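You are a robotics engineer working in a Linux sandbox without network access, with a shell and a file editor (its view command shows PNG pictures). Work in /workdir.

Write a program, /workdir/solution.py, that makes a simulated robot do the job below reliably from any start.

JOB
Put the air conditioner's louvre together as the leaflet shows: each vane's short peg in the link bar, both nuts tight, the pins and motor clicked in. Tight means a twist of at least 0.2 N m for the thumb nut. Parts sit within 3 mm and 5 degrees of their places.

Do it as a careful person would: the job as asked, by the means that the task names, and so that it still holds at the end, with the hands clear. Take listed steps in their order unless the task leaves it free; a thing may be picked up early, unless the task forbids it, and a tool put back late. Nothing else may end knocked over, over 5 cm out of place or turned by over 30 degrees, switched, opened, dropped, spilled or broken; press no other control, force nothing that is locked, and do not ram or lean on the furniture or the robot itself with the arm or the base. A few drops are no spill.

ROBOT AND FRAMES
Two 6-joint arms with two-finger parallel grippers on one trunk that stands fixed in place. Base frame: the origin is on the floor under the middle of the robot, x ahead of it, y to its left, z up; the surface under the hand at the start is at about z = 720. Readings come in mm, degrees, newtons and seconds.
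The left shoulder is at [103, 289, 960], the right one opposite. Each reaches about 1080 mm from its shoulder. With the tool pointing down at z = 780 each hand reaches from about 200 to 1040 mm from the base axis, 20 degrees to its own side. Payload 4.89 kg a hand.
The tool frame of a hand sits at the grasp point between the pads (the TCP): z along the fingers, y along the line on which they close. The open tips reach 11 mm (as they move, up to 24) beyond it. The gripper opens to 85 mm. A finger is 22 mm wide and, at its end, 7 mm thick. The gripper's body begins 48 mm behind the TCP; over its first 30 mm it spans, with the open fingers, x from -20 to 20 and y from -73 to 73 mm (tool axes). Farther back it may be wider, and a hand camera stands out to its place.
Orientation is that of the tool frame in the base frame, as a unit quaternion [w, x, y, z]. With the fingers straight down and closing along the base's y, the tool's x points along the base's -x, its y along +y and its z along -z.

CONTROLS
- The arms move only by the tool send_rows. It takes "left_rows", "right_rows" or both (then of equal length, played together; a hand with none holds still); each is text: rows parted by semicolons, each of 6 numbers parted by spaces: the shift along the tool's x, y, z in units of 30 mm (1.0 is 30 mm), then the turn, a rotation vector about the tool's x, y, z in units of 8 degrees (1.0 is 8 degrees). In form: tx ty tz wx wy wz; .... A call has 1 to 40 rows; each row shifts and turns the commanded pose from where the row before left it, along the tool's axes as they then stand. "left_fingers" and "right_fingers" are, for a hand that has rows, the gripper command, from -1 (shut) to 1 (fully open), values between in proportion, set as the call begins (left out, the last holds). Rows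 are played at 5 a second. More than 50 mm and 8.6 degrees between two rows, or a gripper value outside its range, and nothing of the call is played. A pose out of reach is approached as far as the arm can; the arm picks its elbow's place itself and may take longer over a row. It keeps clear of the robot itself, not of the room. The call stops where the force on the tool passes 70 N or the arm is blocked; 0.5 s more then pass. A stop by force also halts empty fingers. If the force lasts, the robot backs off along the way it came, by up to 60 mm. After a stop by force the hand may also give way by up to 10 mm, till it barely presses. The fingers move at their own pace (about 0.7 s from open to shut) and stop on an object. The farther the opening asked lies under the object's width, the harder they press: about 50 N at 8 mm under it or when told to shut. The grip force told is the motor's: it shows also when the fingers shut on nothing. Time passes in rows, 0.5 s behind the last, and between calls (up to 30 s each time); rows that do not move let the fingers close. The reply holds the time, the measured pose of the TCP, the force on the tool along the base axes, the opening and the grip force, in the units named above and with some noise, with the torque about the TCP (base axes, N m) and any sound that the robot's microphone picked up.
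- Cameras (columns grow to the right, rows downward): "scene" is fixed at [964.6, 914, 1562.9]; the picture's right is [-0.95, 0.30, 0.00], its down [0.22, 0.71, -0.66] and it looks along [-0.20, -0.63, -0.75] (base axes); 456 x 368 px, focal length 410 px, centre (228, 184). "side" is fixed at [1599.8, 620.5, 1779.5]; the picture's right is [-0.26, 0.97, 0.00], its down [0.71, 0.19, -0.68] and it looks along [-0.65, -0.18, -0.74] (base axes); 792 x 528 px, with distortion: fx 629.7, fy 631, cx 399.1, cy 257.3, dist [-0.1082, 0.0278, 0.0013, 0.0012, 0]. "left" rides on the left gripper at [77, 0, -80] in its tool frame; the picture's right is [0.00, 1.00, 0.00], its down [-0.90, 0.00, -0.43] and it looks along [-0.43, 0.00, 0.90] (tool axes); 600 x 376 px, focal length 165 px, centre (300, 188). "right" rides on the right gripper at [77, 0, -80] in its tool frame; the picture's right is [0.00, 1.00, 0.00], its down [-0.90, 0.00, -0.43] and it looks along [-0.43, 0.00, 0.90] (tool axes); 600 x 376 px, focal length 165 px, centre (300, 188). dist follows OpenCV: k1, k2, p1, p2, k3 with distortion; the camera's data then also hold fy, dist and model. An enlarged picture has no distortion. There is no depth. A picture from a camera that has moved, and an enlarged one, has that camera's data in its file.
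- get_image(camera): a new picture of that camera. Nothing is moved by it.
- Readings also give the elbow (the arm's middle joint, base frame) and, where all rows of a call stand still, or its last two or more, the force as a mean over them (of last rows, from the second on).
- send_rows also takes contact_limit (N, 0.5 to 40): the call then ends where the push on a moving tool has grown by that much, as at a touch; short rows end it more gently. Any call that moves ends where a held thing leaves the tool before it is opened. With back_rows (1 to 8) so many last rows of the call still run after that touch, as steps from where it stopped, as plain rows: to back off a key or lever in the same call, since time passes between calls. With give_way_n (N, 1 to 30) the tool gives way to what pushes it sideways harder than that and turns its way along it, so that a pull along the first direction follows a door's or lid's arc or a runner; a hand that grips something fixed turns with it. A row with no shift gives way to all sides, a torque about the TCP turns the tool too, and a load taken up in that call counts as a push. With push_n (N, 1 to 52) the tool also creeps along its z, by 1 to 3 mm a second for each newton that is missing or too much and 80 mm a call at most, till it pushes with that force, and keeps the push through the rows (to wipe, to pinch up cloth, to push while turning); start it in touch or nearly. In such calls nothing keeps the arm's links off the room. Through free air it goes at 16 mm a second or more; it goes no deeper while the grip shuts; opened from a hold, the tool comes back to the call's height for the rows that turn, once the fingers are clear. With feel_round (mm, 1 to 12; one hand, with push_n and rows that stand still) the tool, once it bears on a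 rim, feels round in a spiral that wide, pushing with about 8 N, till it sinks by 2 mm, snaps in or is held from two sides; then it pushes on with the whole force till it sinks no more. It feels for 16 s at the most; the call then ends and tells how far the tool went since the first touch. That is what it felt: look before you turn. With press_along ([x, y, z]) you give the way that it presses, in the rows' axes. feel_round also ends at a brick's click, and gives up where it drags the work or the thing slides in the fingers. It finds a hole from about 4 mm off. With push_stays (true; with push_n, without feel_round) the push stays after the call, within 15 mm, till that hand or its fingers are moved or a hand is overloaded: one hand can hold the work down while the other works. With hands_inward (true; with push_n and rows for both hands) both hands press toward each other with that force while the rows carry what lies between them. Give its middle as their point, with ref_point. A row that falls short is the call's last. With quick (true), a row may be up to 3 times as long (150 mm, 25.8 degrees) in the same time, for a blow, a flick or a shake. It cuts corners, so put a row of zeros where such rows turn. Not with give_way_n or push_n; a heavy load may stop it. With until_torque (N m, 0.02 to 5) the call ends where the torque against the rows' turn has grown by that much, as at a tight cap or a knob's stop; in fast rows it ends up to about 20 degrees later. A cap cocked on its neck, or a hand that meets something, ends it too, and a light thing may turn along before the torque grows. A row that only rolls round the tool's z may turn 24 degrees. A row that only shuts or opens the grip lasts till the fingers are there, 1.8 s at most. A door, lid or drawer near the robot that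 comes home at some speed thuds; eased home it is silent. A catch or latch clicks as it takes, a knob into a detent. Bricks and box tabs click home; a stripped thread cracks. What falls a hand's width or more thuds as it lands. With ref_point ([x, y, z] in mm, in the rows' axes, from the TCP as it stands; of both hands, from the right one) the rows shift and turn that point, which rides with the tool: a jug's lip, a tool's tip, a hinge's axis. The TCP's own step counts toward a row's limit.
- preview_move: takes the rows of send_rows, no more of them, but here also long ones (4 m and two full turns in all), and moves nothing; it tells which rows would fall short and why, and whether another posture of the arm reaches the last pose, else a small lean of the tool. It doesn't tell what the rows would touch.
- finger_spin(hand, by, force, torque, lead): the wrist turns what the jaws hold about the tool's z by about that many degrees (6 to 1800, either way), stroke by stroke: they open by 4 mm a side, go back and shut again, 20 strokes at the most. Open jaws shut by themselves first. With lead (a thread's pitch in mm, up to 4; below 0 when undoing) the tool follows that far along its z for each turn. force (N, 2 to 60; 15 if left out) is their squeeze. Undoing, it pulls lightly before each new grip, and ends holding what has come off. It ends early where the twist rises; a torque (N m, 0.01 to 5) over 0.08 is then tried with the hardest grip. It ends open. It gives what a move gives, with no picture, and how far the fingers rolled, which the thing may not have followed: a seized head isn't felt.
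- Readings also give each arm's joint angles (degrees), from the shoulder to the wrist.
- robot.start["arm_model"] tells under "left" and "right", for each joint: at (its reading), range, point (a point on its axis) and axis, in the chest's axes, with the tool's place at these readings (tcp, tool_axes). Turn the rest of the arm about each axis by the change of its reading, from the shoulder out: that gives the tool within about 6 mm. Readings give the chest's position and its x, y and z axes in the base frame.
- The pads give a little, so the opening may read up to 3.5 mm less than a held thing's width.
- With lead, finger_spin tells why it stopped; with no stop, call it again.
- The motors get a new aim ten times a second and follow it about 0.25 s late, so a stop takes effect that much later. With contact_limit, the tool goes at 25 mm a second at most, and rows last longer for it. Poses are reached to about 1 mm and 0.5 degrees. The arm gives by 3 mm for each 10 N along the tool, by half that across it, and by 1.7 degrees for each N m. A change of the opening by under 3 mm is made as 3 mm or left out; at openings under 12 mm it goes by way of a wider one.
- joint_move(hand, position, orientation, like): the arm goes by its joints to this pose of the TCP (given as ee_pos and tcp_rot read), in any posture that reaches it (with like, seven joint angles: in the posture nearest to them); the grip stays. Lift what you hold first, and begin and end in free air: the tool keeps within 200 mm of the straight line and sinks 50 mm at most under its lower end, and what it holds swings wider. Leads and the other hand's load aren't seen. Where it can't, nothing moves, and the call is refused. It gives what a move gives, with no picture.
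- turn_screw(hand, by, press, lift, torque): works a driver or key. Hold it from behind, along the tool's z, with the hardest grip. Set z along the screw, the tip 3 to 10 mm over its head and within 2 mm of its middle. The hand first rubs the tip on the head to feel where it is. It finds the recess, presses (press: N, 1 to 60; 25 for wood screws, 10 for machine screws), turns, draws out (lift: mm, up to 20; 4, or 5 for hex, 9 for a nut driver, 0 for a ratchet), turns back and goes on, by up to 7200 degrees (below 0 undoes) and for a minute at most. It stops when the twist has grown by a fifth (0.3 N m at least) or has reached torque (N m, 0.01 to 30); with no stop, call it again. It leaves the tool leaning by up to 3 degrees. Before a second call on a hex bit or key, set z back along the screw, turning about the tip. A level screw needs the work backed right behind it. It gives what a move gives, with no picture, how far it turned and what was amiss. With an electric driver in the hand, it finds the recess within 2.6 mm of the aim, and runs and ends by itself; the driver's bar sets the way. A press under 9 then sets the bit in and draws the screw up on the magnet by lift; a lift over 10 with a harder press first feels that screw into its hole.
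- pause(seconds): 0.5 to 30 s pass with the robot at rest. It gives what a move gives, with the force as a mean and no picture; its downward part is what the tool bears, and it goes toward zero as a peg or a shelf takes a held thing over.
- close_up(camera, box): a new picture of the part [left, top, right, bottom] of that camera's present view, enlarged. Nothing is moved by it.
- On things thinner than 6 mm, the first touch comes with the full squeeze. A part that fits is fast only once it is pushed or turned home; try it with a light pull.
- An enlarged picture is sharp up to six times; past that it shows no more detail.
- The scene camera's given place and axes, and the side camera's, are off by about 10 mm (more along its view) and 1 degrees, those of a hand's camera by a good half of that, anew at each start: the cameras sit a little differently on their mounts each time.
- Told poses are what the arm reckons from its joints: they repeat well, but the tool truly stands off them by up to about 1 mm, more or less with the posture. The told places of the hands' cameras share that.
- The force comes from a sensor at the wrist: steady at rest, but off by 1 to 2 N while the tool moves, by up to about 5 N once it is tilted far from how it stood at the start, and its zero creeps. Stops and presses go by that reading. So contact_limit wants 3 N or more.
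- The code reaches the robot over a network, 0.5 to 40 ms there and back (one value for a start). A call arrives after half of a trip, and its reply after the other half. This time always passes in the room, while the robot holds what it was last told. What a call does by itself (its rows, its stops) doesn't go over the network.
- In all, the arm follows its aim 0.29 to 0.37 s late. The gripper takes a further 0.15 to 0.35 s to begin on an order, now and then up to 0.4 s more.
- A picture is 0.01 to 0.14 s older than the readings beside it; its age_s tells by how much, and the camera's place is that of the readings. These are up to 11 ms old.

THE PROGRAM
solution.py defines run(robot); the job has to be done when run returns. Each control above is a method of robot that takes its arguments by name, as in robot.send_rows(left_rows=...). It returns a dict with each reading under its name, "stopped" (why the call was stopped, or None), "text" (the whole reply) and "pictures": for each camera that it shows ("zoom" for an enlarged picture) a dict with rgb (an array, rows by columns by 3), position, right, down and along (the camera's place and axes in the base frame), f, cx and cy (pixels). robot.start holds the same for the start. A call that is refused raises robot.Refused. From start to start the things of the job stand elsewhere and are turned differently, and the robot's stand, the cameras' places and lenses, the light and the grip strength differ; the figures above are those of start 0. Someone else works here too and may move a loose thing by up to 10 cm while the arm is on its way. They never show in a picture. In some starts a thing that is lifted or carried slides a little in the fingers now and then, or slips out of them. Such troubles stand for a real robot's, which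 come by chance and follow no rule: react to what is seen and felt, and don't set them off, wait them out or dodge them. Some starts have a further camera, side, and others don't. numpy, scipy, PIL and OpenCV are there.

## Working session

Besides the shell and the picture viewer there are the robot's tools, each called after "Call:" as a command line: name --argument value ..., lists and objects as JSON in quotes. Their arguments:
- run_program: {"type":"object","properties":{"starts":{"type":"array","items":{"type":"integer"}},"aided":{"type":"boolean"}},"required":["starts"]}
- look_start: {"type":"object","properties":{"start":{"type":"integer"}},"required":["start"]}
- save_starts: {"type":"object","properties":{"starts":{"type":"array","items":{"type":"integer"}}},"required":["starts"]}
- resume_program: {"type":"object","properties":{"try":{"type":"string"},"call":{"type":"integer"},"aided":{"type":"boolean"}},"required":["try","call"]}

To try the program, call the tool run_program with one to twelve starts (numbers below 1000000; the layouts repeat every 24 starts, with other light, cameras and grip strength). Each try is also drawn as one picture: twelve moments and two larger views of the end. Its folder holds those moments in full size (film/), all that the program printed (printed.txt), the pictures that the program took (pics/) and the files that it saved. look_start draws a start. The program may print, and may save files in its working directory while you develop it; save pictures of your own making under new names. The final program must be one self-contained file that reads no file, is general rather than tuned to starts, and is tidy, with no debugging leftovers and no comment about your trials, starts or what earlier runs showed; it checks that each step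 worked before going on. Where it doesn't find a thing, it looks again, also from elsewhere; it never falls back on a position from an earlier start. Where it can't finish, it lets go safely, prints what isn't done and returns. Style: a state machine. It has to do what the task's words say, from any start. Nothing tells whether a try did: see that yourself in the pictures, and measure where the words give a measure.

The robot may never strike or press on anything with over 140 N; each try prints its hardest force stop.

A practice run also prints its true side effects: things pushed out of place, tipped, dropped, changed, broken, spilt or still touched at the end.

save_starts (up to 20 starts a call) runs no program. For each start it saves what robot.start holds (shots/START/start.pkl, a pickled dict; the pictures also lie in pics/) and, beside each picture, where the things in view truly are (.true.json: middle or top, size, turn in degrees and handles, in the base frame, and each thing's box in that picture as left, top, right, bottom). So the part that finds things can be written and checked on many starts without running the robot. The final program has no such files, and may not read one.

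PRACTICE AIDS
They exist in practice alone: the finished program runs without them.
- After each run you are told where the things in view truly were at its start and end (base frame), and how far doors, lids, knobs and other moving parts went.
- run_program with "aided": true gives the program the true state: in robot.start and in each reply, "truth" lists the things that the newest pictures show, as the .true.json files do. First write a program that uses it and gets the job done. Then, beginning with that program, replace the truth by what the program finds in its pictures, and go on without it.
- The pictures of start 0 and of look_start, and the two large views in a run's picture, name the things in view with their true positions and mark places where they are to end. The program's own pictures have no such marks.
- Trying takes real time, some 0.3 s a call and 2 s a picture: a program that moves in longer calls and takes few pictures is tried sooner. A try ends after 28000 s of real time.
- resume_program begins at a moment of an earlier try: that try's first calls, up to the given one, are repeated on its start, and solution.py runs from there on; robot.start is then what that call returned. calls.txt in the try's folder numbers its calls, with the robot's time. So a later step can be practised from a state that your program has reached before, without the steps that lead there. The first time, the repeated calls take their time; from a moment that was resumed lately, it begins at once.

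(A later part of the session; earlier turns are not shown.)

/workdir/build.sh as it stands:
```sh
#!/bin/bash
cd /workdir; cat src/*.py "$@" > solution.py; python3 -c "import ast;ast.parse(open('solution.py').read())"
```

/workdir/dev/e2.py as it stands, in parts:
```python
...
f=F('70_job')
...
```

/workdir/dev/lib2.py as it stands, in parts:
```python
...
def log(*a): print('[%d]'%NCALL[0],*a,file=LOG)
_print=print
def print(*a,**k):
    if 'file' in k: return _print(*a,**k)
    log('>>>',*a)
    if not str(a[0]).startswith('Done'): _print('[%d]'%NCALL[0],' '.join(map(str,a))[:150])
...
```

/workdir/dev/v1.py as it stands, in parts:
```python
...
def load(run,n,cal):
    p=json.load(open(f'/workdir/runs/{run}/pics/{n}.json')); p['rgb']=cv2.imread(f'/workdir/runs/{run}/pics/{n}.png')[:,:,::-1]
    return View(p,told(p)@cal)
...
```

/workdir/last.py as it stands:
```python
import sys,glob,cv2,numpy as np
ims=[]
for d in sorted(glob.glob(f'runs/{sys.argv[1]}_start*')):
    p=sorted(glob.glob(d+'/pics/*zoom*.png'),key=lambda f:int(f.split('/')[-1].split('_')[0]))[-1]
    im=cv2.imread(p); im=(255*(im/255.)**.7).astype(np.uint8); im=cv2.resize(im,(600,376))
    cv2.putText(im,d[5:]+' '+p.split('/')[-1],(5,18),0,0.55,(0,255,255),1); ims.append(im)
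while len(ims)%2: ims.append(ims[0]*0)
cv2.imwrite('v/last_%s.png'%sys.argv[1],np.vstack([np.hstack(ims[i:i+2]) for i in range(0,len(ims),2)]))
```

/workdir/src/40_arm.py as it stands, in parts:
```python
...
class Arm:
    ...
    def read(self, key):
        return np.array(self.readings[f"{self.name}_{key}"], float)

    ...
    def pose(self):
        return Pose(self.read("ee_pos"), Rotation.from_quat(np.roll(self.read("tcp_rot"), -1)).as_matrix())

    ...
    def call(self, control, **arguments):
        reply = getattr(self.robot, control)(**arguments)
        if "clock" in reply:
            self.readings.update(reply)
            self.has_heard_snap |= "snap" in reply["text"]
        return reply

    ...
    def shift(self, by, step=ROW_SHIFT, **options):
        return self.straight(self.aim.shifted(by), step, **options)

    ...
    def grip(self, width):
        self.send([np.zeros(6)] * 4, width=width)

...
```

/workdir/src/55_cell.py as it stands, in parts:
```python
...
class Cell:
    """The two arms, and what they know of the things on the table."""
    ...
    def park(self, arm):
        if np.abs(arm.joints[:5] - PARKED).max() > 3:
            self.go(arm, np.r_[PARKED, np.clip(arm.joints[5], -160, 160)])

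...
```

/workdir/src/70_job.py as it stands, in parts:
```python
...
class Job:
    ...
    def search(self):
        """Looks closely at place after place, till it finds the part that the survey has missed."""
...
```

View /workdir/v/last_035.png

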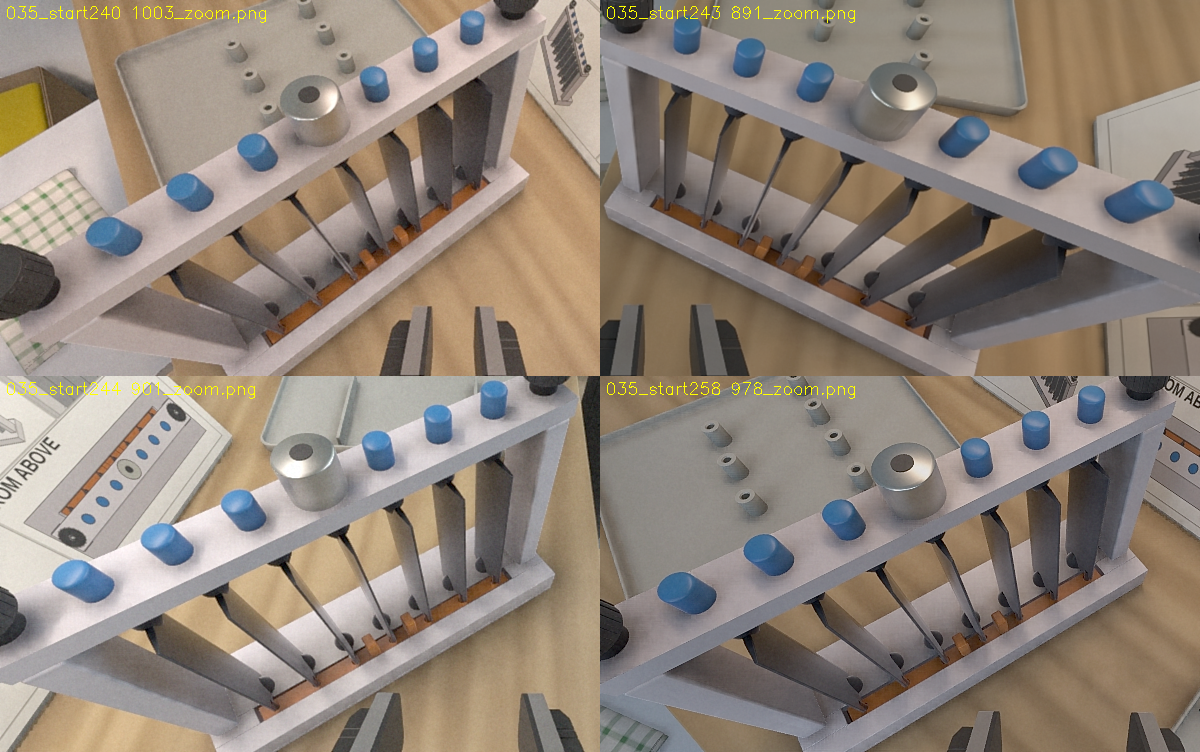

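Call:
run_program --starts '[246,247,249,250]'

```text
start 246: the program ran to its end; ended at 2186 s after 887 calls; force stops 1, the hardest at 70 N; side effects: none; picture: runs/036_start246/film.png
truly, at the start (base frame, mm): louvre frame middle [726.0, 146.0, 805.0], turned 106.0 degrees; link bar middle [523.0, -21.0, 748.0], turned -45.0 degrees; louvre vane middle [885.0, 371.0, 733.0], turned 156.0 degrees; louvre vane middle [962.0, 304.0, 737.0], turned -31.0 degrees; louvre vane middle [800.0, 482.0, 734.0], turned 131.0 degrees; louvre vane middle [1018.0, 363.0, 738.0], turned 170.0 degrees; louvre vane middle [902.0, 536.0, 732.0], turned 158.0 degrees; louvre vane middle [964.0, 569.0, 734.0], turned 41.0 degrees; louvre vane middle [1070.0, 471.0, 731.0], turned -139.0 degrees; top rail middle [569.0, 25.0, 741.0], turned -45.0 degrees; thumb nut middle [438.0, 1.0, 734.0], turned -37.0 degrees; thumb nut middle [295.0, -15.0, 731.0], turned 168.0 degrees; pivot pin middle [528.0, -107.0, 731.0], turned 110.0 degrees; pivot pin middle [437.0, -112.0, 731.0], turned -14.0 degrees; pivot pin middle [363.0, 63.0, 727.0], turned 161.0 degrees; pivot pin middle [401.0, -14.0, 731.0], turned 3.0 degrees
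truly, at the end (base frame, mm): louvre frame middle [725.0, 147.0, 805.0], turned 106.0 degrees; link bar middle [708.0, 142.0, 748.0], turned 106.0 degrees; louvre vane middle [730.0, 113.0, 797.0], turned 106.0 degrees; louvre vane middle [703.0, 211.0, 797.0], turned 106.0 degrees; louvre vane middle [739.0, 80.0, 797.0], turned 106.0 degrees; louvre vane middle [712.0, 178.0, 797.0], turned 106.0 degrees; louvre vane middle [749.0, 47.0, 797.0], turned 106.0 degrees; louvre vane middle [721.0, 146.0, 797.0], turned 106.0 degrees; louvre vane middle [694.0, 244.0, 797.0], turned 106.0 degrees; top rail middle [725.0, 147.0, 873.0], turned -74.0 degrees; thumb nut middle [762.0, 15.0, 888.0], turned -118.0 degrees; thumb nut middle [688.0, 279.0, 888.0], turned 29.0 degrees; pivot pin middle [716.0, 179.0, 874.0], turned 72.0 degrees; pivot pin middle [752.0, 48.0, 874.0], turned 109.0 degrees; pivot pin middle [697.0, 245.0, 874.0], turned 4.0 degrees; pivot pin middle [743.0, 81.0, 875.0], turned -64.0 degrees
Done: link bar (1 of 18)
Done: vane (2 of 18)
Done: vane (3 of 18)
Setback: the fingers did not get hold of the vane
Done: vane (4 of 18)
Done: vane (5 of 18)
Done: vane (6 of 18)
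Done: vane (7 of 18)
Done: vane (8 of 18)
Done: top rail (9 of 18)
Done: thumb nut (10 of 18)
Done: thumb nut (11 of 18)
Done: pin (12 of 18)
Done: pin (13 of 18)
Done: pin (14 of 18)
Done: pin (15 of 18)
Done: pin (16 of 18)
Done: pin (17 of 18)
Done: motor (18 of 18)
The louvre is together.

start 247: the program ran to its end; ended at 1998 s after 830 calls; force stops 0; side effects: louvre vane3 on the floor; picture: runs/036_start247/film.png
truly, at the start (base frame, mm): louvre frame middle [783.0, 204.0, 805.0], turned 109.0 degrees; link bar middle [525.0, -15.0, 748.0], turned -46.0 degrees; louvre vane middle [1011.0, 542.0, 733.0], turned -135.0 degrees; louvre vane middle [991.0, 387.0, 734.0], turned 19.0 degrees; louvre vane middle [857.0, 422.0, 738.0], turned 32.0 degrees; louvre vane middle [808.0, 432.0, 733.0], turned -135.0 degrees; louvre vane middle [875.0, 361.0, 730.0], turned -148.0 degrees; louvre vane middle [940.0, 572.0, 733.0], turned 45.0 degrees; louvre vane middle [1082.0, 444.0, 733.0], turned 45.0 degrees; top rail middle [572.0, 30.0, 741.0], turned -46.0 degrees; thumb nut middle [331.0, -5.0, 734.0], turned -93.0 degrees; thumb nut middle [359.0, -75.0, 730.0], turned -128.0 degrees; pivot pin middle [378.0, -25.0, 731.0], turned 77.0 degrees; pivot pin middle [553.0, -87.0, 731.0], turned 69.0 degrees; pivot pin middle [414.0, -46.0, 731.0], turned -89.0 degrees; pivot pin middle [417.0, 116.0, 733.0], turned 122.0 degrees
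truly, at the end (base frame, mm): louvre frame middle [783.0, 204.0, 805.0], turned 109.0 degrees; link bar middle [767.0, 199.0, 748.0], turned 109.0 degrees; louvre vane middle [789.0, 170.0, 797.0], turned 109.0 degrees; louvre vane middle [801.0, 138.0, 797.0], turned 108.0 degrees; louvre vane middle [812.0, 106.0, 797.0], turned 110.0 degrees; louvre vane middle [550.0, 607.0, 6.0], turned 123.0 degrees; louvre vane middle [768.0, 235.0, 797.0], turned 110.0 degrees; louvre vane middle [779.0, 202.0, 797.0], turned 110.0 degrees; louvre vane middle [757.0, 267.0, 797.0], turned 110.0 degrees; top rail middle [572.0, 30.0, 741.0], turned -46.0 degrees; thumb nut middle [331.0, -5.0, 734.0], turned -93.0 degrees; thumb nut middle [359.0, -75.0, 730.0], turned -128.0 degrees; pivot pin middle [378.0, -25.0, 731.0], turned 77.0 degrees; pivot pin middle [553.0, -87.0, 731.0], turned 69.0 degrees; pivot pin middle [414.0, -46.0, 731.0], turned -89.0 degrees; pivot pin middle [417.0, 116.0, 733.0], turned 122.0 degrees
Done: link bar (1 of 18)
Setback: the vane did not come up
Done: vane (2 of 18)
Setback: the vane is not in the right hand as it should be
Done: vane (3 of 18)
Done: vane (4 of 18)
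Done: vane (5 of 18)
Done: vane (6 of 18)
Done: vane (7 of 18)
Setback: the fingers did not get hold of the vane
Setback: the fingers did not get hold of the vane
Setback: the fingers did not get hold of the vane
Setback: the fingers did not get hold of the vane
Setback: the fingers did not get hold of the vane
Setback: no hand gets at the vane
Setback: the vane is not where it was seen
Setback: the fingers did not get hold of the vane
Setback: the fingers did not get hold of the vane
Setback: the vane is no longer where it was seen
Setback: the vane is no longer where it was seen
Not done: vane, top rail, thumb nut, thumb nut, pin, pin, pin, pin, pin, pin, motor

start 249: the program ran to its end; ended at 2128 s after 871 calls; force stops 0; side effects: none; picture: runs/036_start249/film.png
truly, at the start (base frame, mm): louvre frame middle [738.0, 246.0, 805.0], turned -76.0 degrees; link bar middle [502.0, 72.0, 748.0], turned -44.0 degrees; louvre vane middle [807.0, 385.0, 730.0], turned 153.0 degrees; louvre vane middle [871.0, 513.0, 737.0], turned -173.0 degrees; louvre vane middle [987.0, 600.0, 733.0], turned 42.0 degrees; louvre vane middle [857.0, 516.0, 730.0], turned 105.0 degrees; louvre vane middle [887.0, 373.0, 734.0], turned 41.0 degrees; louvre vane middle [938.0, 429.0, 737.0], turned 132.0 degrees; louvre vane middle [998.0, 379.0, 730.0], turned 155.0 degrees; top rail middle [569.0, 95.0, 741.0], turned -45.0 degrees; thumb nut middle [410.0, 186.0, 731.0], turned -176.0 degrees; thumb nut middle [460.0, 7.0, 734.0], turned -7.0 degrees; pivot pin middle [322.0, 103.0, 727.0], turned -125.0 degrees; pivot pin middle [533.0, -11.0, 731.0], turned 148.0 degrees; pivot pin middle [354.0, -16.0, 727.0], turned -122.0 degrees; pivot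 pin middle [487.0, 255.0, 727.0], turned 79.0 degrees
truly, at the end (base frame, mm): louvre frame middle [737.0, 246.0, 805.0], turned -76.0 degrees; link bar middle [755.0, 250.0, 748.0], turned 104.0 degrees; louvre vane middle [734.0, 280.0, 797.0], turned -76.0 degrees; louvre vane middle [742.0, 247.0, 797.0], turned -78.0 degrees; louvre vane middle [718.0, 346.0, 797.0], turned -77.0 degrees; louvre vane middle [750.0, 214.0, 797.0], turned -74.0 degrees; louvre vane middle [725.0, 313.0, 797.0], turned -73.0 degrees; louvre vane middle [758.0, 181.0, 797.0], turned -75.0 degrees; louvre vane middle [766.0, 147.0, 797.0], turned -76.0 degrees; top rail middle [737.0, 246.0, 873.0], turned -76.0 degrees; thumb nut middle [705.0, 379.0, 888.0], turned 130.0 degrees; thumb nut middle [770.0, 112.0, 888.0], turned -152.0 degrees; pivot pin middle [761.0, 147.0, 874.0], turned 55.0 degrees; pivot pin middle [753.0, 180.0, 874.0], turned 162.0 degrees; pivot pin middle [745.0, 213.0, 874.0], turned -65.0 degrees; pivot pin middle [713.0, 345.0, 874.0], turned -179.0 degrees
Done: link bar (1 of 18)
Done: vane (2 of 18)
Done: vane (3 of 18)
Done: vane (4 of 18)
Done: vane (5 of 18)
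Done: vane (6 of 18)
Done: vane (7 of 18)
Done: vane (8 of 18)
Done: top rail (9 of 18)
Done: thumb nut (10 of 18)
Done: thumb nut (11 of 18)
Done: pin (12 of 18)
Done: pin (13 of 18)
Done: pin (14 of 18)
Done: pin (15 of 18)
Done: pin (16 of 18)
Done: pin (17 of 18)
Done: motor (18 of 18)
The louvre is together.

start 250: the program ran to its end; ended at 2327 s after 940 calls; force stops 0; side effects: none; picture: runs/036_start250/film.png
truly, at the start (base frame, mm): louvre frame middle [786.0, 202.0, 805.0], turned 141.0 degrees; link bar middle [523.0, -21.0, 748.0], turned -45.0 degrees; louvre vane middle [940.0, 495.0, 730.0], turned 130.0 degrees; louvre vane middle [1033.0, 277.0, 734.0], turned -53.0 degrees; louvre vane middle [891.0, 376.0, 733.0], turned -72.0 degrees; louvre vane middle [858.0, 467.0, 730.0], turned 147.0 degrees; louvre vane middle [763.0, 435.0, 734.0], turned -142.0 degrees; louvre vane middle [816.0, 365.0, 734.0], turned 31.0 degrees; louvre vane middle [966.0, 563.0, 734.0], turned 39.0 degrees; top rail middle [569.0, 25.0, 741.0], turned -45.0 degrees; thumb nut middle [379.0, 27.0, 734.0], turned 77.0 degrees; thumb nut middle [350.0, -67.0, 732.0], turned -128.0 degrees; pivot pin middle [468.0, 185.0, 727.0], turned 144.0 degrees; pivot pin middle [421.0, -144.0, 727.0], turned -168.0 degrees; pivot pin middle [514.0, -115.0, 731.0], turned 168.0 degrees; pivot pin middle [431.0, -21.0, 731.0], turned 1.0 degrees
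truly, at the end (base frame, mm): louvre frame middle [767.0, 210.0, 805.0], turned 140.0 degrees; link bar middle [755.0, 196.0, 748.0], turned 140.0 degrees; louvre vane middle [790.0, 185.0, 797.0], turned 141.0 degrees; louvre vane middle [686.0, 272.0, 797.0], turned 141.0 degrees; louvre vane middle [738.0, 228.0, 797.0], turned 141.0 degrees; louvre vane middle [711.0, 251.0, 797.0], turned 139.0 degrees; louvre vane middle [842.0, 141.0, 797.0], turned 143.0 degrees; louvre vane middle [764.0, 207.0, 797.0], turned 141.0 degrees; louvre vane middle [816.0, 163.0, 797.0], turned 142.0 degrees; top rail middle [766.0, 210.0, 873.0], turned -40.0 degrees; thumb nut middle [662.0, 298.0, 888.0], turned -166.0 degrees; thumb nut middle [872.0, 122.0, 888.0], turned 137.0 degrees; pivot pin middle [792.0, 188.0, 874.0], turned 136.0 degrees; pivot pin middle [818.0, 166.0, 874.0], turned 128.0 degrees; pivot pin middle [844.0, 144.0, 874.0], turned 148.0 degrees; pivot pin middle [714.0, 254.0, 875.0], turned 135.0 degrees
Done: link bar (1 of 18)
Done: vane (2 of 18)
Done: vane (3 of 18)
Done: vane (4 of 18)
Done: vane (5 of 18)
Done: vane (6 of 18)
Done: vane (7 of 18)
Done: vane (8 of 18)
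Done: top rail (9 of 18)
Done: thumb nut (10 of 18)
Setback: the frame is not where it was
Setback: the frame is not where it was
Done: thumb nut (11 of 18)
Done: pin (12 of 18)
Done: pin (13 of 18)
Done: pin (14 of 18)
Done: pin (15 of 18)
Done: pin (16 of 18)
Done: pin (17 of 18)
Done: motor (18 of 18)
The louvre is together.
```

```bash
cd /workdir && python3 last.py 036; ls runs/036_start247/film; sed -n 1,3p runs/036_start247/calls.txt; ls runs/036_start247/pics | sed -n 1,200p | grep png | tr '\n' ' ' | cut -c1-1500
```

```text
00_0s.png
01_61s.png
02_109s.png
03_228s.png
04_342s.png
05_497s.png
06_618s.png
07_862s.png
08_1187s.png
09_1463s.png
10_1716s.png
11_1998s.png
1 1.5 s send_rows
2 1.6 s close_up
3 1.6 s close_up
000_left.png 000_right.png 000_scene.png 000_side.png 002_zoom.png 003_zoom.png 005_zoom.png 006_zoom.png 010_zoom.png 012_zoom.png 016_zoom.png 019_zoom.png 021_zoom.png 024_zoom.png 026_zoom.png 029_zoom.png 033_zoom.png 036_zoom.png 041_zoom.png 048_zoom.png 051_zoom.png 054_zoom.png 058_zoom.png 061_zoom.png 064_zoom.png 066_zoom.png 069_zoom.png 078_zoom.png 080_zoom.png 083_zoom.png 089_zoom.png 092_zoom.png 094_zoom.png 102_zoom.png 105_zoom.png 107_zoom.png 115_zoom.png 117_zoom.png 119_zoom.png 123_zoom.png 126_zoom.png 128_zoom.png 130_zoom.png 133_zoom.png 139_zoom.png 143_zoom.png 145_zoom.png 153_zoom.png 155_zoom.png 157_zoom.png 161_zoom.png 163_zoom.png 165_zoom.png 167_zoom.png 169_zoom.png 171_zoom.png 174_zoom.png 176_zoom.png 178_zoom.png 180_zoom.png 183_zoom.png 185_zoom.png 187_zoom.png 189_zoom.png 192_zoom.png 198_zoom.png 200_zoom.png 202_zoom.png 210_zoom.png 212_zoom.png 214_zoom.png 222_zoom.png 224_zoom.png 226_zoom.png 229_zoom.png 232_zoom.png 234_zoom.png 237_zoom.png 239_zoom.png 241_zoom.png 244_zoom.png 246_zoom.png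 248_zoom.png 256_zoom.png 258_zoom.png 260_zoom.png 268_zoom.png 270_zoom.png 272_zoom.png 279_zoom.png 282_zoom.png 284_zoom.png 287_zoom.png 290_zoom.png 292_zoom.png 294_zoom.png 296_zoom.png 298_zoom.png 301_zoom.png 307_zoom.png 
```

View /workdir/runs/036_start247/film.png

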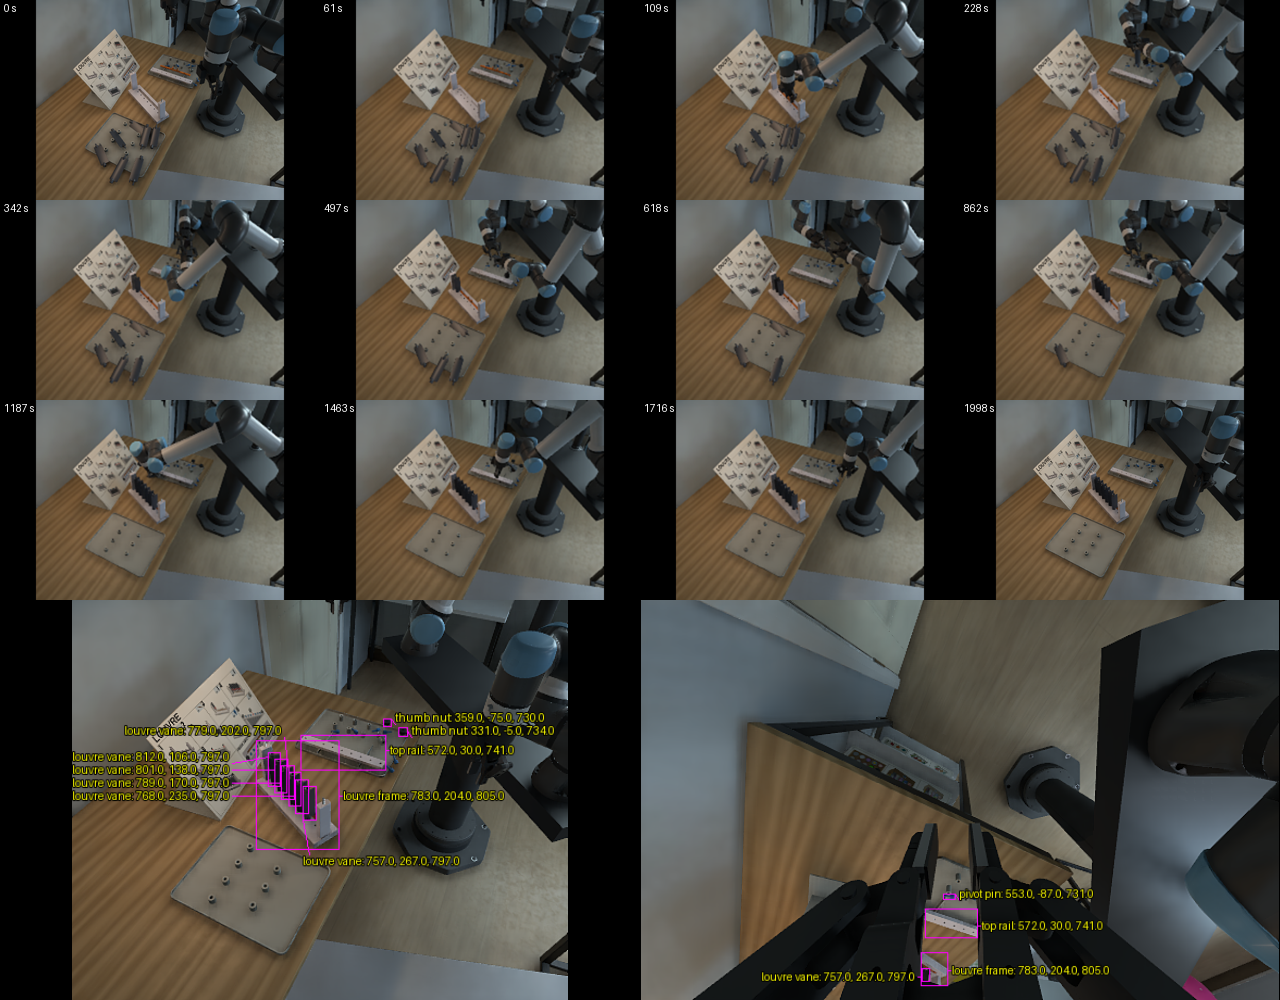

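```bash
cd /workdir && cat > mont.py <<'E'
import sys,glob,cv2,numpy as np
d=glob.glob(f'runs/{sys.argv[1]}*')[0]; lo,hi=map(int,sys.argv[2].split('-')); cols=int(sys.argv[3]); s=float(sys.argv[4])
ims=[]
for p in sorted(glob.glob(d+'/pics/*zoom*.png'),key=lambda f:int(f.split('/')[-1].split('_')[0])):
    n=int(p.split('/')[-1].split('_')[0])
    if lo<=n<=hi:
        im=cv2.imread(p); im=(255*(im/255.)**.7).astype(np.uint8); im=cv2.resize(im,(int(600*s),int(376*s)),interpolation=cv2.INTER_AREA)
        cv2.putText(im,str(n),(5,18),0,0.55,(0,255,255),2); ims.append(im)
while len(ims)%cols: ims.append(ims[0]*0)
cv2.imwrite('v/a.png',np.vstack([np.hstack(ims[i:i+cols]) for i in range(0,len(ims),cols)]))
E
python3 mont.py 036_start247 58-157 5 0.5; sed -n 56,100p runs/036_start247/calls.txt | tr '\n' ';' | sed 's/send_rows/r/g; s/close_up/P/g'
```

```text
56 153.2 s r;57 155.9 s r;58 158.2 s r;59 159.8 s r;60 161.5 s r;61 163.4 s r;62 165.2 s r;63 165.3 s P;64 167.3 s r;65 167.3 s P;66 198.6 s r;67 198.6 s P;68 199.9 s r;69 202.6 s r;70 204.8 s r;71 206.3 s r;72 207.6 s r;73 207.6 s P;74 214.4 s r;75 214.4 s P;76 221.2 s r;77 221.2 s P;78 222.7 s r;79 225.4 s r;80 227.5 s r;81 229.4 s r;82 231.3 s r;83 234.9 s r;84 234.9 s P;85 240.9 s r;86 241.0 s P;87 246.7 s r;88 246.8 s P;89 248.2 s r;90 250.9 s r;91 253.0 s r;92 254.9 s r;93 256.6 s r;94 259.8 s r;95 259.9 s P;96 263.0 s r;97 263.1 s P;98 265.3 s r;99 265.4 s P;100 267.2 s r;
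```

View /workdir/v/a.png

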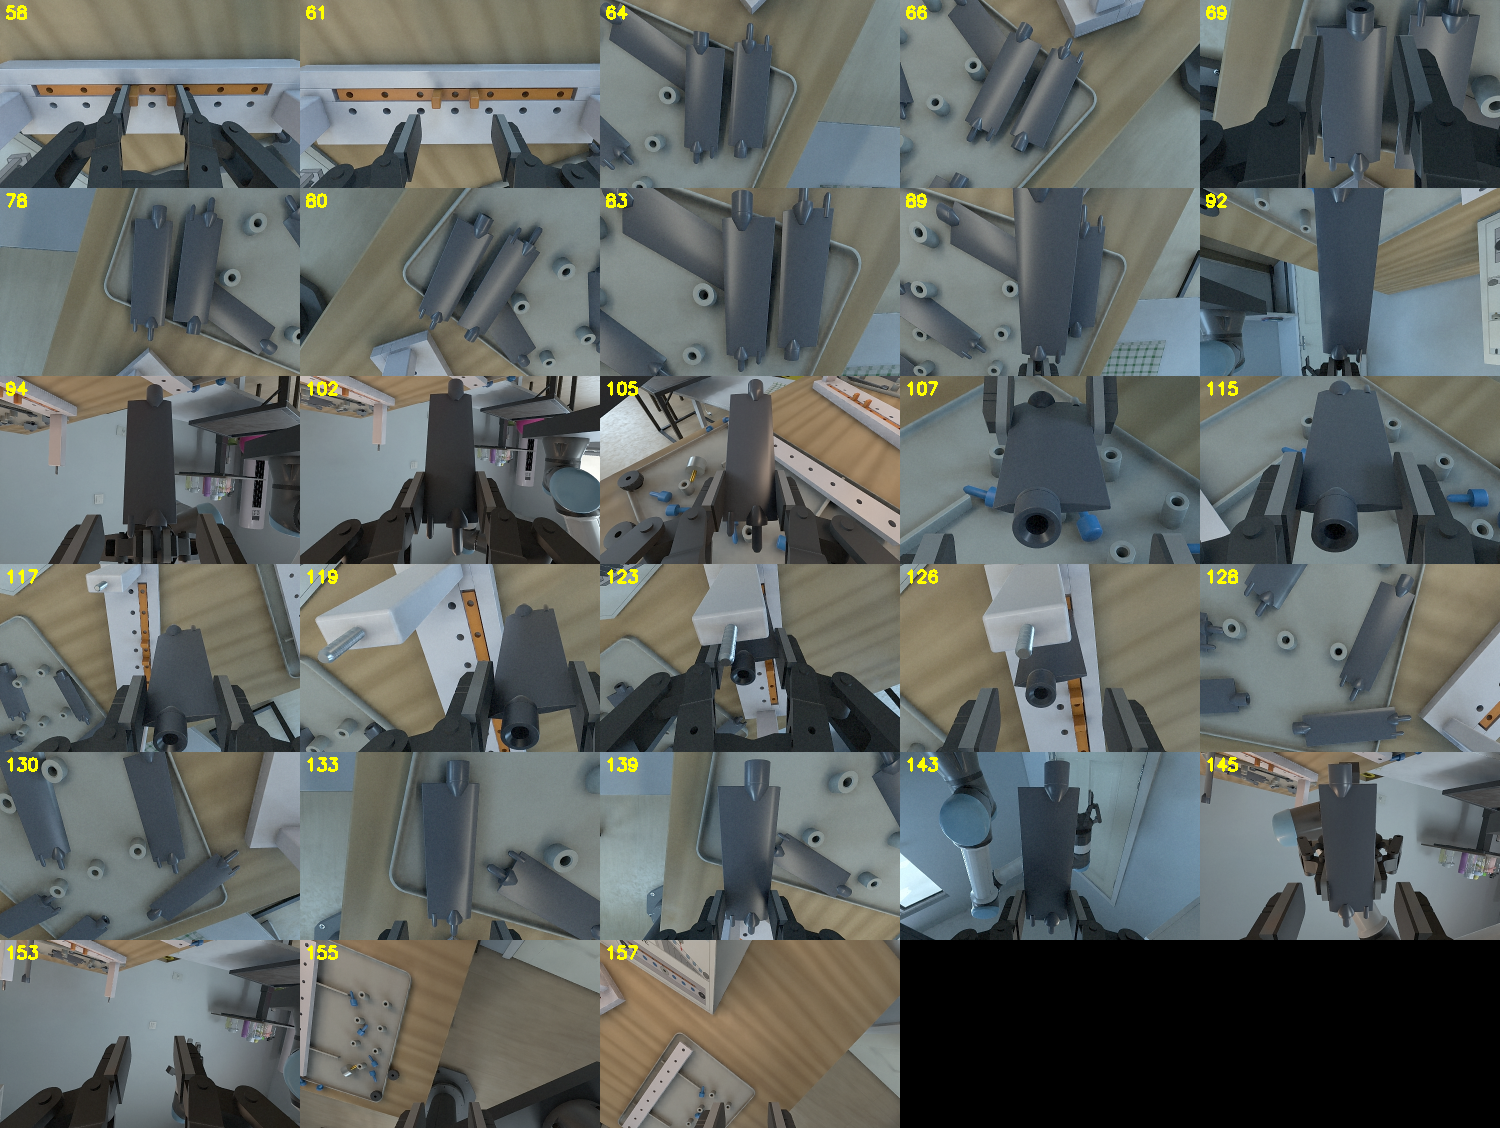

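```bash
cd /workdir && python3 mont.py 036_start247 139-153 2 1; sed -n 118,150p runs/036_start247/calls.txt | tr '\n' ';' | sed 's/send_rows/r/g; s/close_up/P/g'; echo; for n in 139 143 145 153; do python3 -c "
import json;d=json.load(open('runs/036_start247/pics/${n}_zoom.json'));print($n,{k:d[k] for k in d if k in('position','along','down','f')})"; done; cat dev/x.py
```

```text
118 323.9 s r;119 328.0 s r;120 328.0 s P;121 334.1 s r;122 334.1 s P;123 335.6 s r;124 338.3 s r;125 340.4 s r;126 342.3 s r;127 343.7 s r;128 349.1 s r;129 349.2 s P;130 353.4 s r;131 353.4 s P;132 356.0 s r;133 356.1 s P;134 358.9 s r;135 361.6 s r;136 361.7 s P;137 364.1 s r;138 364.1 s P;139 366.5 s r;140 366.5 s P;141 369.2 s r;142 369.3 s P;143 371.9 s r;144 371.9 s P;145 374.3 s r;146 374.3 s P;147 397.3 s r;148 397.3 s P;149 399.3 s r;150 399.3 s P;
139 {'position': [838.8, 469.6, 895.1], 'down': [-0.3971, -0.7949, 0.4587], 'along': [-0.2172, -0.4042, -0.8885], 'f': 292.0}
143 {'position': [480.4, 11.2, 818.8], 'down': [0.0925, 0.7196, 0.6882], 'along': [-0.3279, -0.6306, 0.7034], 'f': 289.7}
145 {'position': [404.7, -217.9, 872.8], 'down': [-0.1929, -0.0452, 0.9802], 'along': [0.2481, 0.9642, 0.0934], 'f': 392.2}
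153 {'position': [419.9, -172.9, 857.2], 'down': [-0.1937, -0.0219, 0.9808], 'along': [0.2583, 0.9633, 0.0725], 'f': 310.4}
def run(robot):
    c=Cell(robot); a=c.arms[0]; a.asked=8.9; NCALL[0]=101
    def shot():
        a.call('close_up',camera='left',box=[150,120,450,308])
    shot()
    for i in range(8):
        s=a.shift(10*EZ,5); _print(i,a.pose.p,a.width,a.read('gripper_force'),a.read('wrist_torque'),s and s[:60]); shot()
        if s: break
    a.call('pause',seconds=10); _print(a.width); shot()
```

View /workdir/v/a.png

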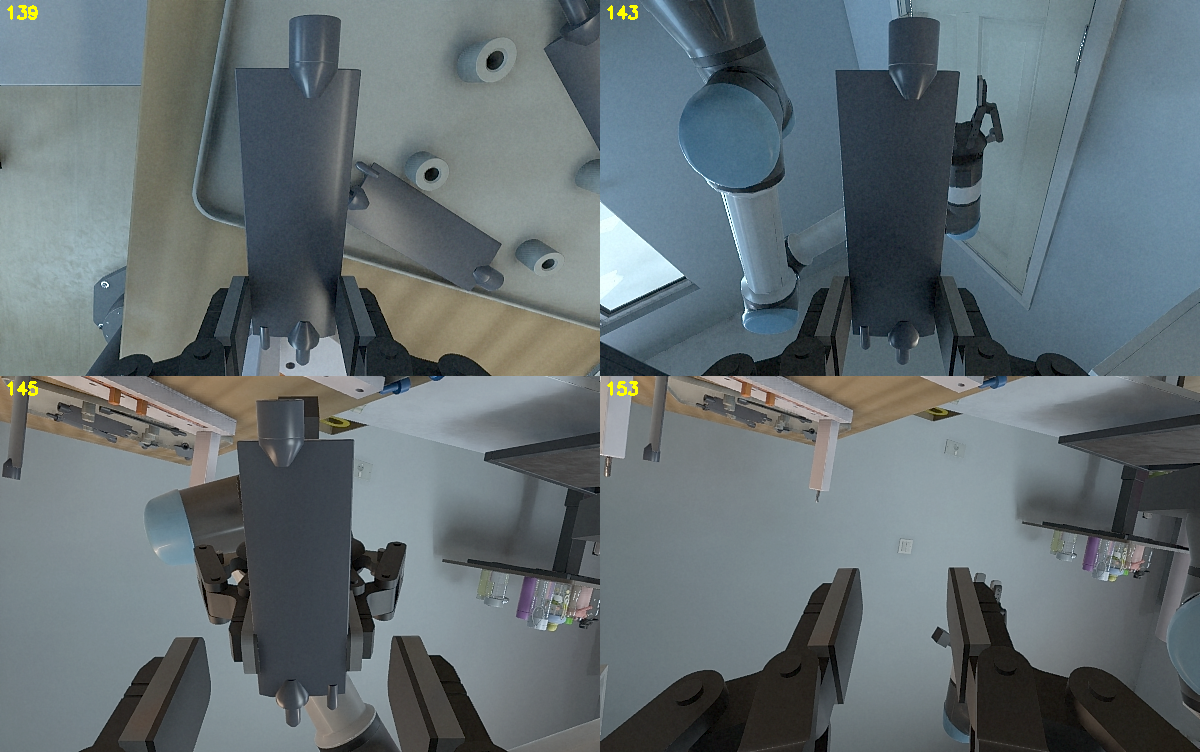

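```bash
cd /workdir && cat > dev/x.py <<'E'
def run(robot):
    c=Cell(robot); L,R=c.arms
    def shot(tag):
        for a in (L,R):
            r=a.call('close_up',camera=a.name,box=[100,60,500,311])
        r=L.call('close_up',camera='scene',box=[250,40,410,169])
        V=[t for t in r.get('truth',[]) if 'vane' in str(t.get('name',''))]
        _print(tag,'L',L.pose.p,L.pose.z,'w%.1f'%L.width,L.read('ft_force'),'R',R.pose.p,R.pose.z,'w%.1f'%R.width,R.read('gripper_force'),R.read('ft_force'))
        _print('   ',[(t.get('middle'),) for t in V if t.get('middle',[0,0,0])[0]<700])
    shot('gripped')
    L.grip(L.width+8); shot('opened')
    _print(L.shift(-50*L.pose.z,10)); shot('back')
    c.park(L); shot('parked')
E
./build.sh dev/lib2.py dev/x.py; ls runs | tail -3
```

```text
036_start247
036_start249
036_start250
```

Call:
resume_program --try "036_start247" --call 125 --aided true

```text
start 247: the program ran to its end; ended at 350 s after 15 calls; force stops 0; side effects: louvre vane3 on the floor; picture: runs/037_start247/film.png
truly, at the start (base frame, mm): louvre frame middle [783.0, 204.0, 805.0], turned 109.0 degrees; link bar middle [525.0, -15.0, 748.0], turned -46.0 degrees; louvre vane middle [1011.0, 542.0, 733.0], turned -135.0 degrees; louvre vane middle [991.0, 387.0, 734.0], turned 19.0 degrees; louvre vane middle [857.0, 422.0, 738.0], turned 32.0 degrees; louvre vane middle [808.0, 432.0, 733.0], turned -135.0 degrees; louvre vane middle [875.0, 361.0, 730.0], turned -148.0 degrees; louvre vane middle [940.0, 572.0, 733.0], turned 45.0 degrees; louvre vane middle [1082.0, 444.0, 733.0], turned 45.0 degrees; top rail middle [572.0, 30.0, 741.0], turned -46.0 degrees; thumb nut middle [331.0, -5.0, 734.0], turned -93.0 degrees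; thumb nut middle [359.0, -75.0, 730.0], turned -128.0 degrees; pivot pin middle [378.0, -25.0, 731.0], turned 77.0 degrees; pivot pin middle [553.0, -87.0, 731.0], turned 69.0 degrees; pivot pin middle [414.0, -46.0, 731.0], turned -89.0 degrees; pivot pin middle [417.0, 116.0, 733.0], turned 122.0 degrees
truly, at the end (base frame, mm): louvre frame middle [783.0, 204.0, 805.0], turned 109.0 degrees; link bar middle [767.0, 199.0, 748.0], turned 109.0 degrees; louvre vane middle [1011.0, 542.0, 733.0], turned -135.0 degrees; louvre vane middle [991.0, 387.0, 734.0], turned 19.0 degrees; louvre vane middle [812.0, 106.0, 797.0], turned 110.0 degrees; louvre vane middle [522.0, 645.0, 6.0], turned -113.0 degrees; louvre vane middle [875.0, 361.0, 730.0], turned -148.0 degrees; louvre vane middle [940.0, 572.0, 733.0], turned 45.0 degrees; louvre vane middle [1082.0, 444.0, 733.0], turned 45.0 degrees; top rail middle [572.0, 30.0, 741.0], turned -46.0 degrees; thumb nut middle [331.0, -5.0, 734.0], turned -93.0 degrees; thumb nut middle [359.0, -75.0, 730.0], turned -128.0 degrees; pivot pin middle [378.0, -25.0, 731.0], turned 77.0 degrees; pivot pin middle [553.0, -87.0, 731.0], turned 69.0 degrees; pivot pin middle [414.0, -46.0, 731.0], turned -89.0 degrees; pivot pin middle [417.0, 116.0, 733.0], turned 122.0 degrees
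gripped L [448.5 -29.7 917.1] [-0.34 -0.88  0.34] w36.8 [ 2.5 -3.8  1.3] R [440.5 -72.4 899.8] [ 0.32  0.88 -0.36] w38.8 30.1 [ 1.  -0.4 -0.8]
    [(None,), (None,), (None,), (None,), (None,), (None,), (None,)]
opened L [447.9 -30.7 917.4] [-0.35 -0.87  0.34] w44.8 [ 2.  -7.   1.3] R [440.9 -71.5 899.2] [ 0.31  0.88 -0.36] w38.8 29.8 [ 2.5  2.2 -0.8]
    [(None,), (None,), (None,), (None,), (None,), (None,), (None,)]
stopped in row 5 (right hand): the held thing left the tool; the commanded pose is now the measured one
back L [461.3   2.7 904.3] [-0.34 -0.88  0.34] w44.8 [ 4.1 -5.6  0.7] R [440.3 -72.7 899.6] [ 0.32  0.88 -0.36] w31.6 0.1 [ 0.3  0.6 -1.9]
    [(None,), (None,), (None,), (None,), (None,), (None,), (None,)]
parked L [418.4 458.6 999.4] [-0.  0. -1.] w44.8 [ 0.   0.2 -0.1] R [440.3 -72.5 899.5] [ 0.32  0.88 -0.36] w31.6 0.0 [ 0.1  0.9 -1.7]
    [(None,), (None,), (None,), (None,), (None,), (None,), (None,)]
```

```bash
cd /workdir && python3 mont.py 037_start247 0-9999 3 0.8; ls runs/037_start247/pics | grep zoom.png | tr '\n' ' '; cat runs/037_start247/log.txt | cut -c1-200
```

```text
150_zoom.png 151_zoom.png 152_zoom.png 155_zoom.png 156_zoom.png 157_zoom.png 159_zoom.png 160_zoom.png 161_zoom.png 163_zoom.png 164_zoom.png 165_zoom.png [4] l send_r 4 {'fingers': 0.05} [447.9 -30.7 917.4] w44.8 F [ 2.  -7.   1.3]  
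[8] l send_r 6  [461.3   2.7 904.3] w44.8 F [ 4.1 -5.6  0.7] STOP row 5 (right hand): the held thing left the tool; the commanded pose is now the meas 
[12] l send_r 23  [418.4 458.6 999.4] w44.8 F [ 0.   0.2 -0.1]  heard: thud, thud
```

View /workdir/v/a.png

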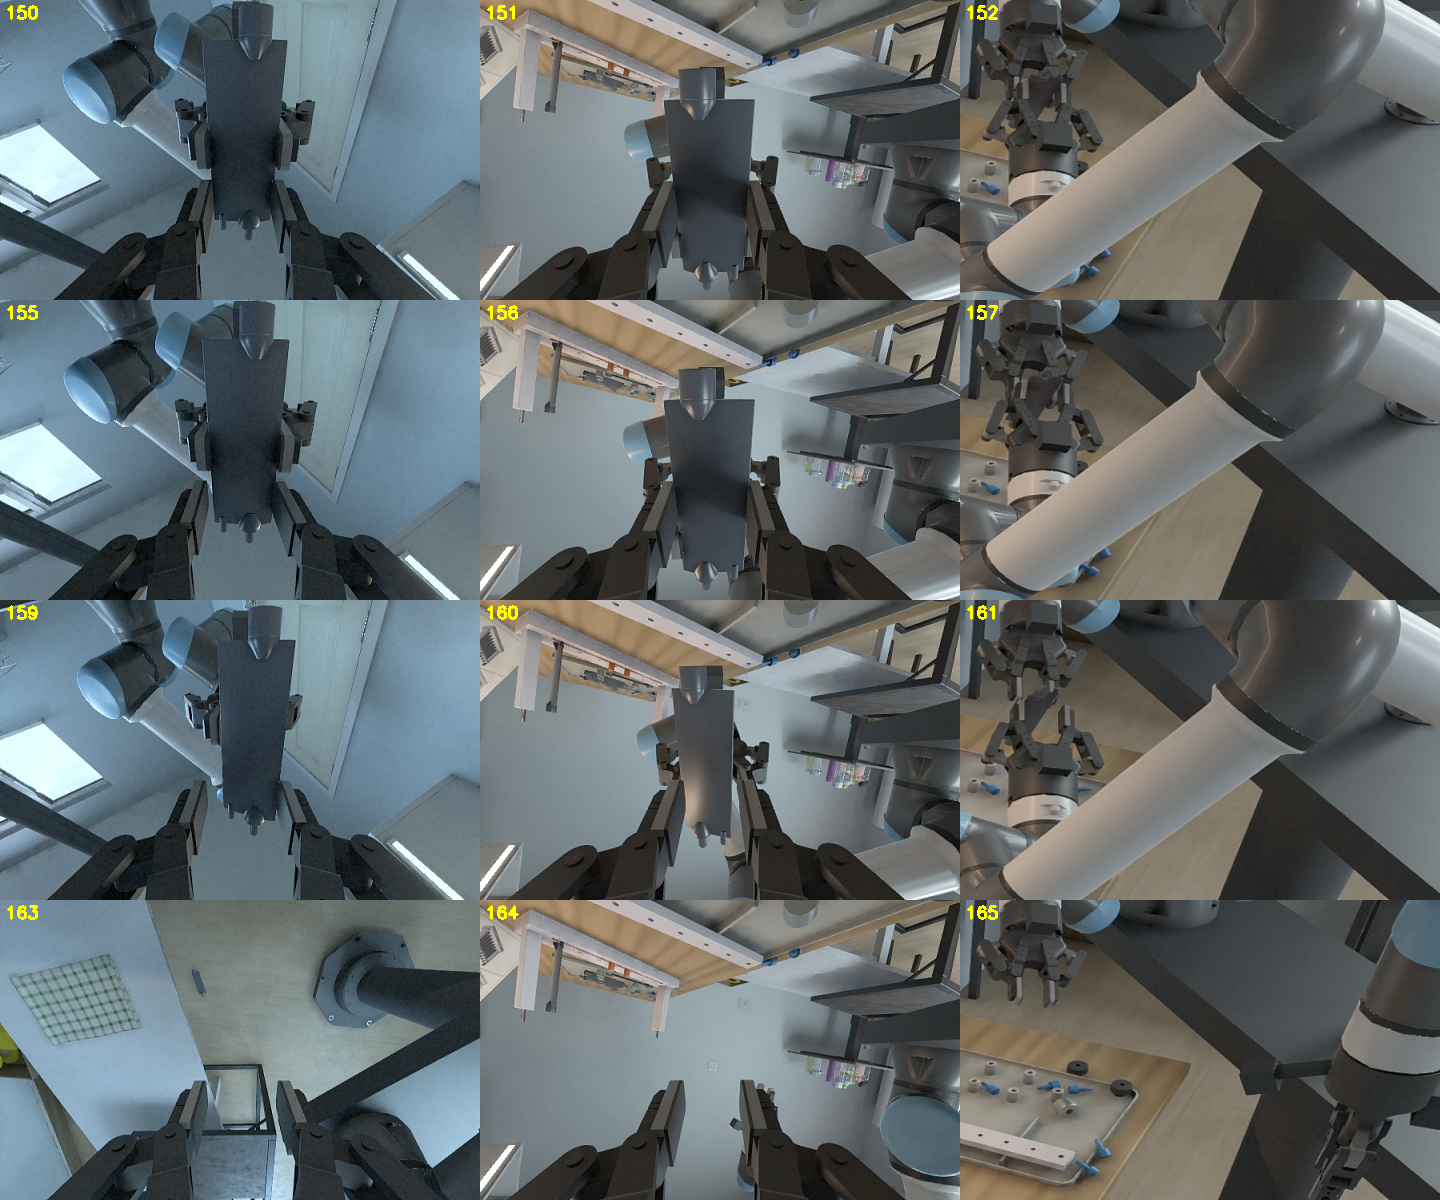

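```bash
cd /workdir && cat > dev/x.py <<'E'
def run(robot):
    c=Cell(robot); L,R=c.arms
    def shot(tag):
        for a in (L,R):
            r=a.call('close_up',camera=a.name,box=[200,150,400,275])
        _print(tag,'L',L.pose.p,'w%.1f'%L.width,L.read('ft_force'),'R',R.pose.p,'w%.1f'%R.width,R.read('gripper_force'),R.read('ft_force'))
    shot('gripped')
    L.grip(51.7); shot('opened')
    _print(L.shift(-50*L.pose.z,10)); shot('back')
    c.park(L); shot('parked')
E
./build.sh dev/lib2.py dev/x.py; python3 - <<'E'
import glob,re,collections
C=collections.Counter()
for d in sorted(glob.glob('runs/0[23]*/log.txt')):
    if int(d[5:8])<28: continue
    L=open(d).read().split('\n')
    for i,l in enumerate(L):
        m=re.search(r'== carry .* (left|right) grip([034]) ',l)
        if m and int(re.search(r'step (\d+)',l)[1]) in range(1,8):
            for k in L[i+1:i+4]:
                mm=re.search(r'\] %s send_r .* w(\S+)'%m[1][0],k)
                if mm: C[m[2],round(float(mm[1])*2)/2]+=1; break
print(sorted(C.items()))
E
```

```text
[(('0', 31.5), 2), (('0', 36.5), 1), (('0', 38.5), 36), (('0', 39.0), 135), (('3', 32.5), 1), (('3', 33.0), 1), (('3', 38.0), 2), (('3', 38.5), 29), (('3', 39.0), 93), (('4', 38.5), 10), (('4', 39.0), 36)]
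```

Call:
resume_program --try "036_start247" --call 125

```text
start 247: the program ran to its end; ended at 349 s after 11 calls; force stops 0; side effects: louvre vane3 on the floor; picture: runs/038_start247/film.png
truly, at the start (base frame, mm): louvre frame middle [783.0, 204.0, 805.0], turned 109.0 degrees; link bar middle [525.0, -15.0, 748.0], turned -46.0 degrees; louvre vane middle [1011.0, 542.0, 733.0], turned -135.0 degrees; louvre vane middle [991.0, 387.0, 734.0], turned 19.0 degrees; louvre vane middle [857.0, 422.0, 738.0], turned 32.0 degrees; louvre vane middle [808.0, 432.0, 733.0], turned -135.0 degrees; louvre vane middle [875.0, 361.0, 730.0], turned -148.0 degrees; louvre vane middle [940.0, 572.0, 733.0], turned 45.0 degrees; louvre vane middle [1082.0, 444.0, 733.0], turned 45.0 degrees; top rail middle [572.0, 30.0, 741.0], turned -46.0 degrees; thumb nut middle [331.0, -5.0, 734.0], turned -93.0 degrees; thumb nut middle [359.0, -75.0, 730.0], turned -128.0 degrees; pivot pin middle [378.0, -25.0, 731.0], turned 77.0 degrees; pivot pin middle [553.0, -87.0, 731.0], turned 69.0 degrees; pivot pin middle [414.0, -46.0, 731.0], turned -89.0 degrees; pivot pin middle [417.0, 116.0, 733.0], turned 122.0 degrees
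truly, at the end (base frame, mm): louvre frame middle [783.0, 204.0, 805.0], turned 109.0 degrees; link bar middle [767.0, 199.0, 748.0], turned 109.0 degrees; louvre vane middle [1011.0, 542.0, 733.0], turned -135.0 degrees; louvre vane middle [991.0, 387.0, 734.0], turned 19.0 degrees; louvre vane middle [812.0, 106.0, 797.0], turned 110.0 degrees; louvre vane middle [308.0, 297.0, 6.0], turned 63.0 degrees; louvre vane middle [875.0, 361.0, 730.0], turned -148.0 degrees; louvre vane middle [940.0, 572.0, 733.0], turned 45.0 degrees; louvre vane middle [1082.0, 444.0, 733.0], turned 45.0 degrees; top rail middle [572.0, 30.0, 741.0], turned -46.0 degrees; thumb nut middle [331.0, -5.0, 734.0], turned -93.0 degrees; thumb nut middle [359.0, -75.0, 730.0], turned -128.0 degrees; pivot pin middle [378.0, -25.0, 731.0], turned 77.0 degrees; pivot pin middle [553.0, -87.0, 731.0], turned 69.0 degrees; pivot pin middle [414.0, -46.0, 731.0], turned -89.0 degrees; pivot pin middle [417.0, 116.0, 733.0], turned 121.0 degrees
gripped L [448.5 -29.7 917.1] w36.8 [ 2.5 -3.8  1.3] R [440.5 -72.4 899.8] w38.8 30.1 [ 1.  -0.4 -0.8]
opened L [447.1 -31.8 917.7] w51.6 [-0.7 -9.6  1.8] R [441.4 -71.  898.9] w38.8 29.9 [ 4.5  4.6 -1.2]
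stopped in row 5 (right hand): the held thing left the tool; the commanded pose is now the measured one
back L [461.7   4.5 903.7] w51.6 [ 2.7 -4.9  0.8] R [440.3 -72.8 899.9] w31.6 0.0 [-0.2  0.3 -2.1]
parked L [419.4 459.3 998.7] w51.6 [-0.5 -0.5  0.4] R [440.5 -72.5 899.8] w31.6 0.0 [ 0.   0.2 -1.7]
```

```bash
cd /workdir && python3 mont.py 038_start247 0-160 2 1; ls runs/038_start247/pics | grep zoom.png | tr '\n' ' '
```

```text
151_zoom.png 152_zoom.png 154_zoom.png 155_zoom.png 157_zoom.png 158_zoom.png 160_zoom.png 161_zoom.png 
```

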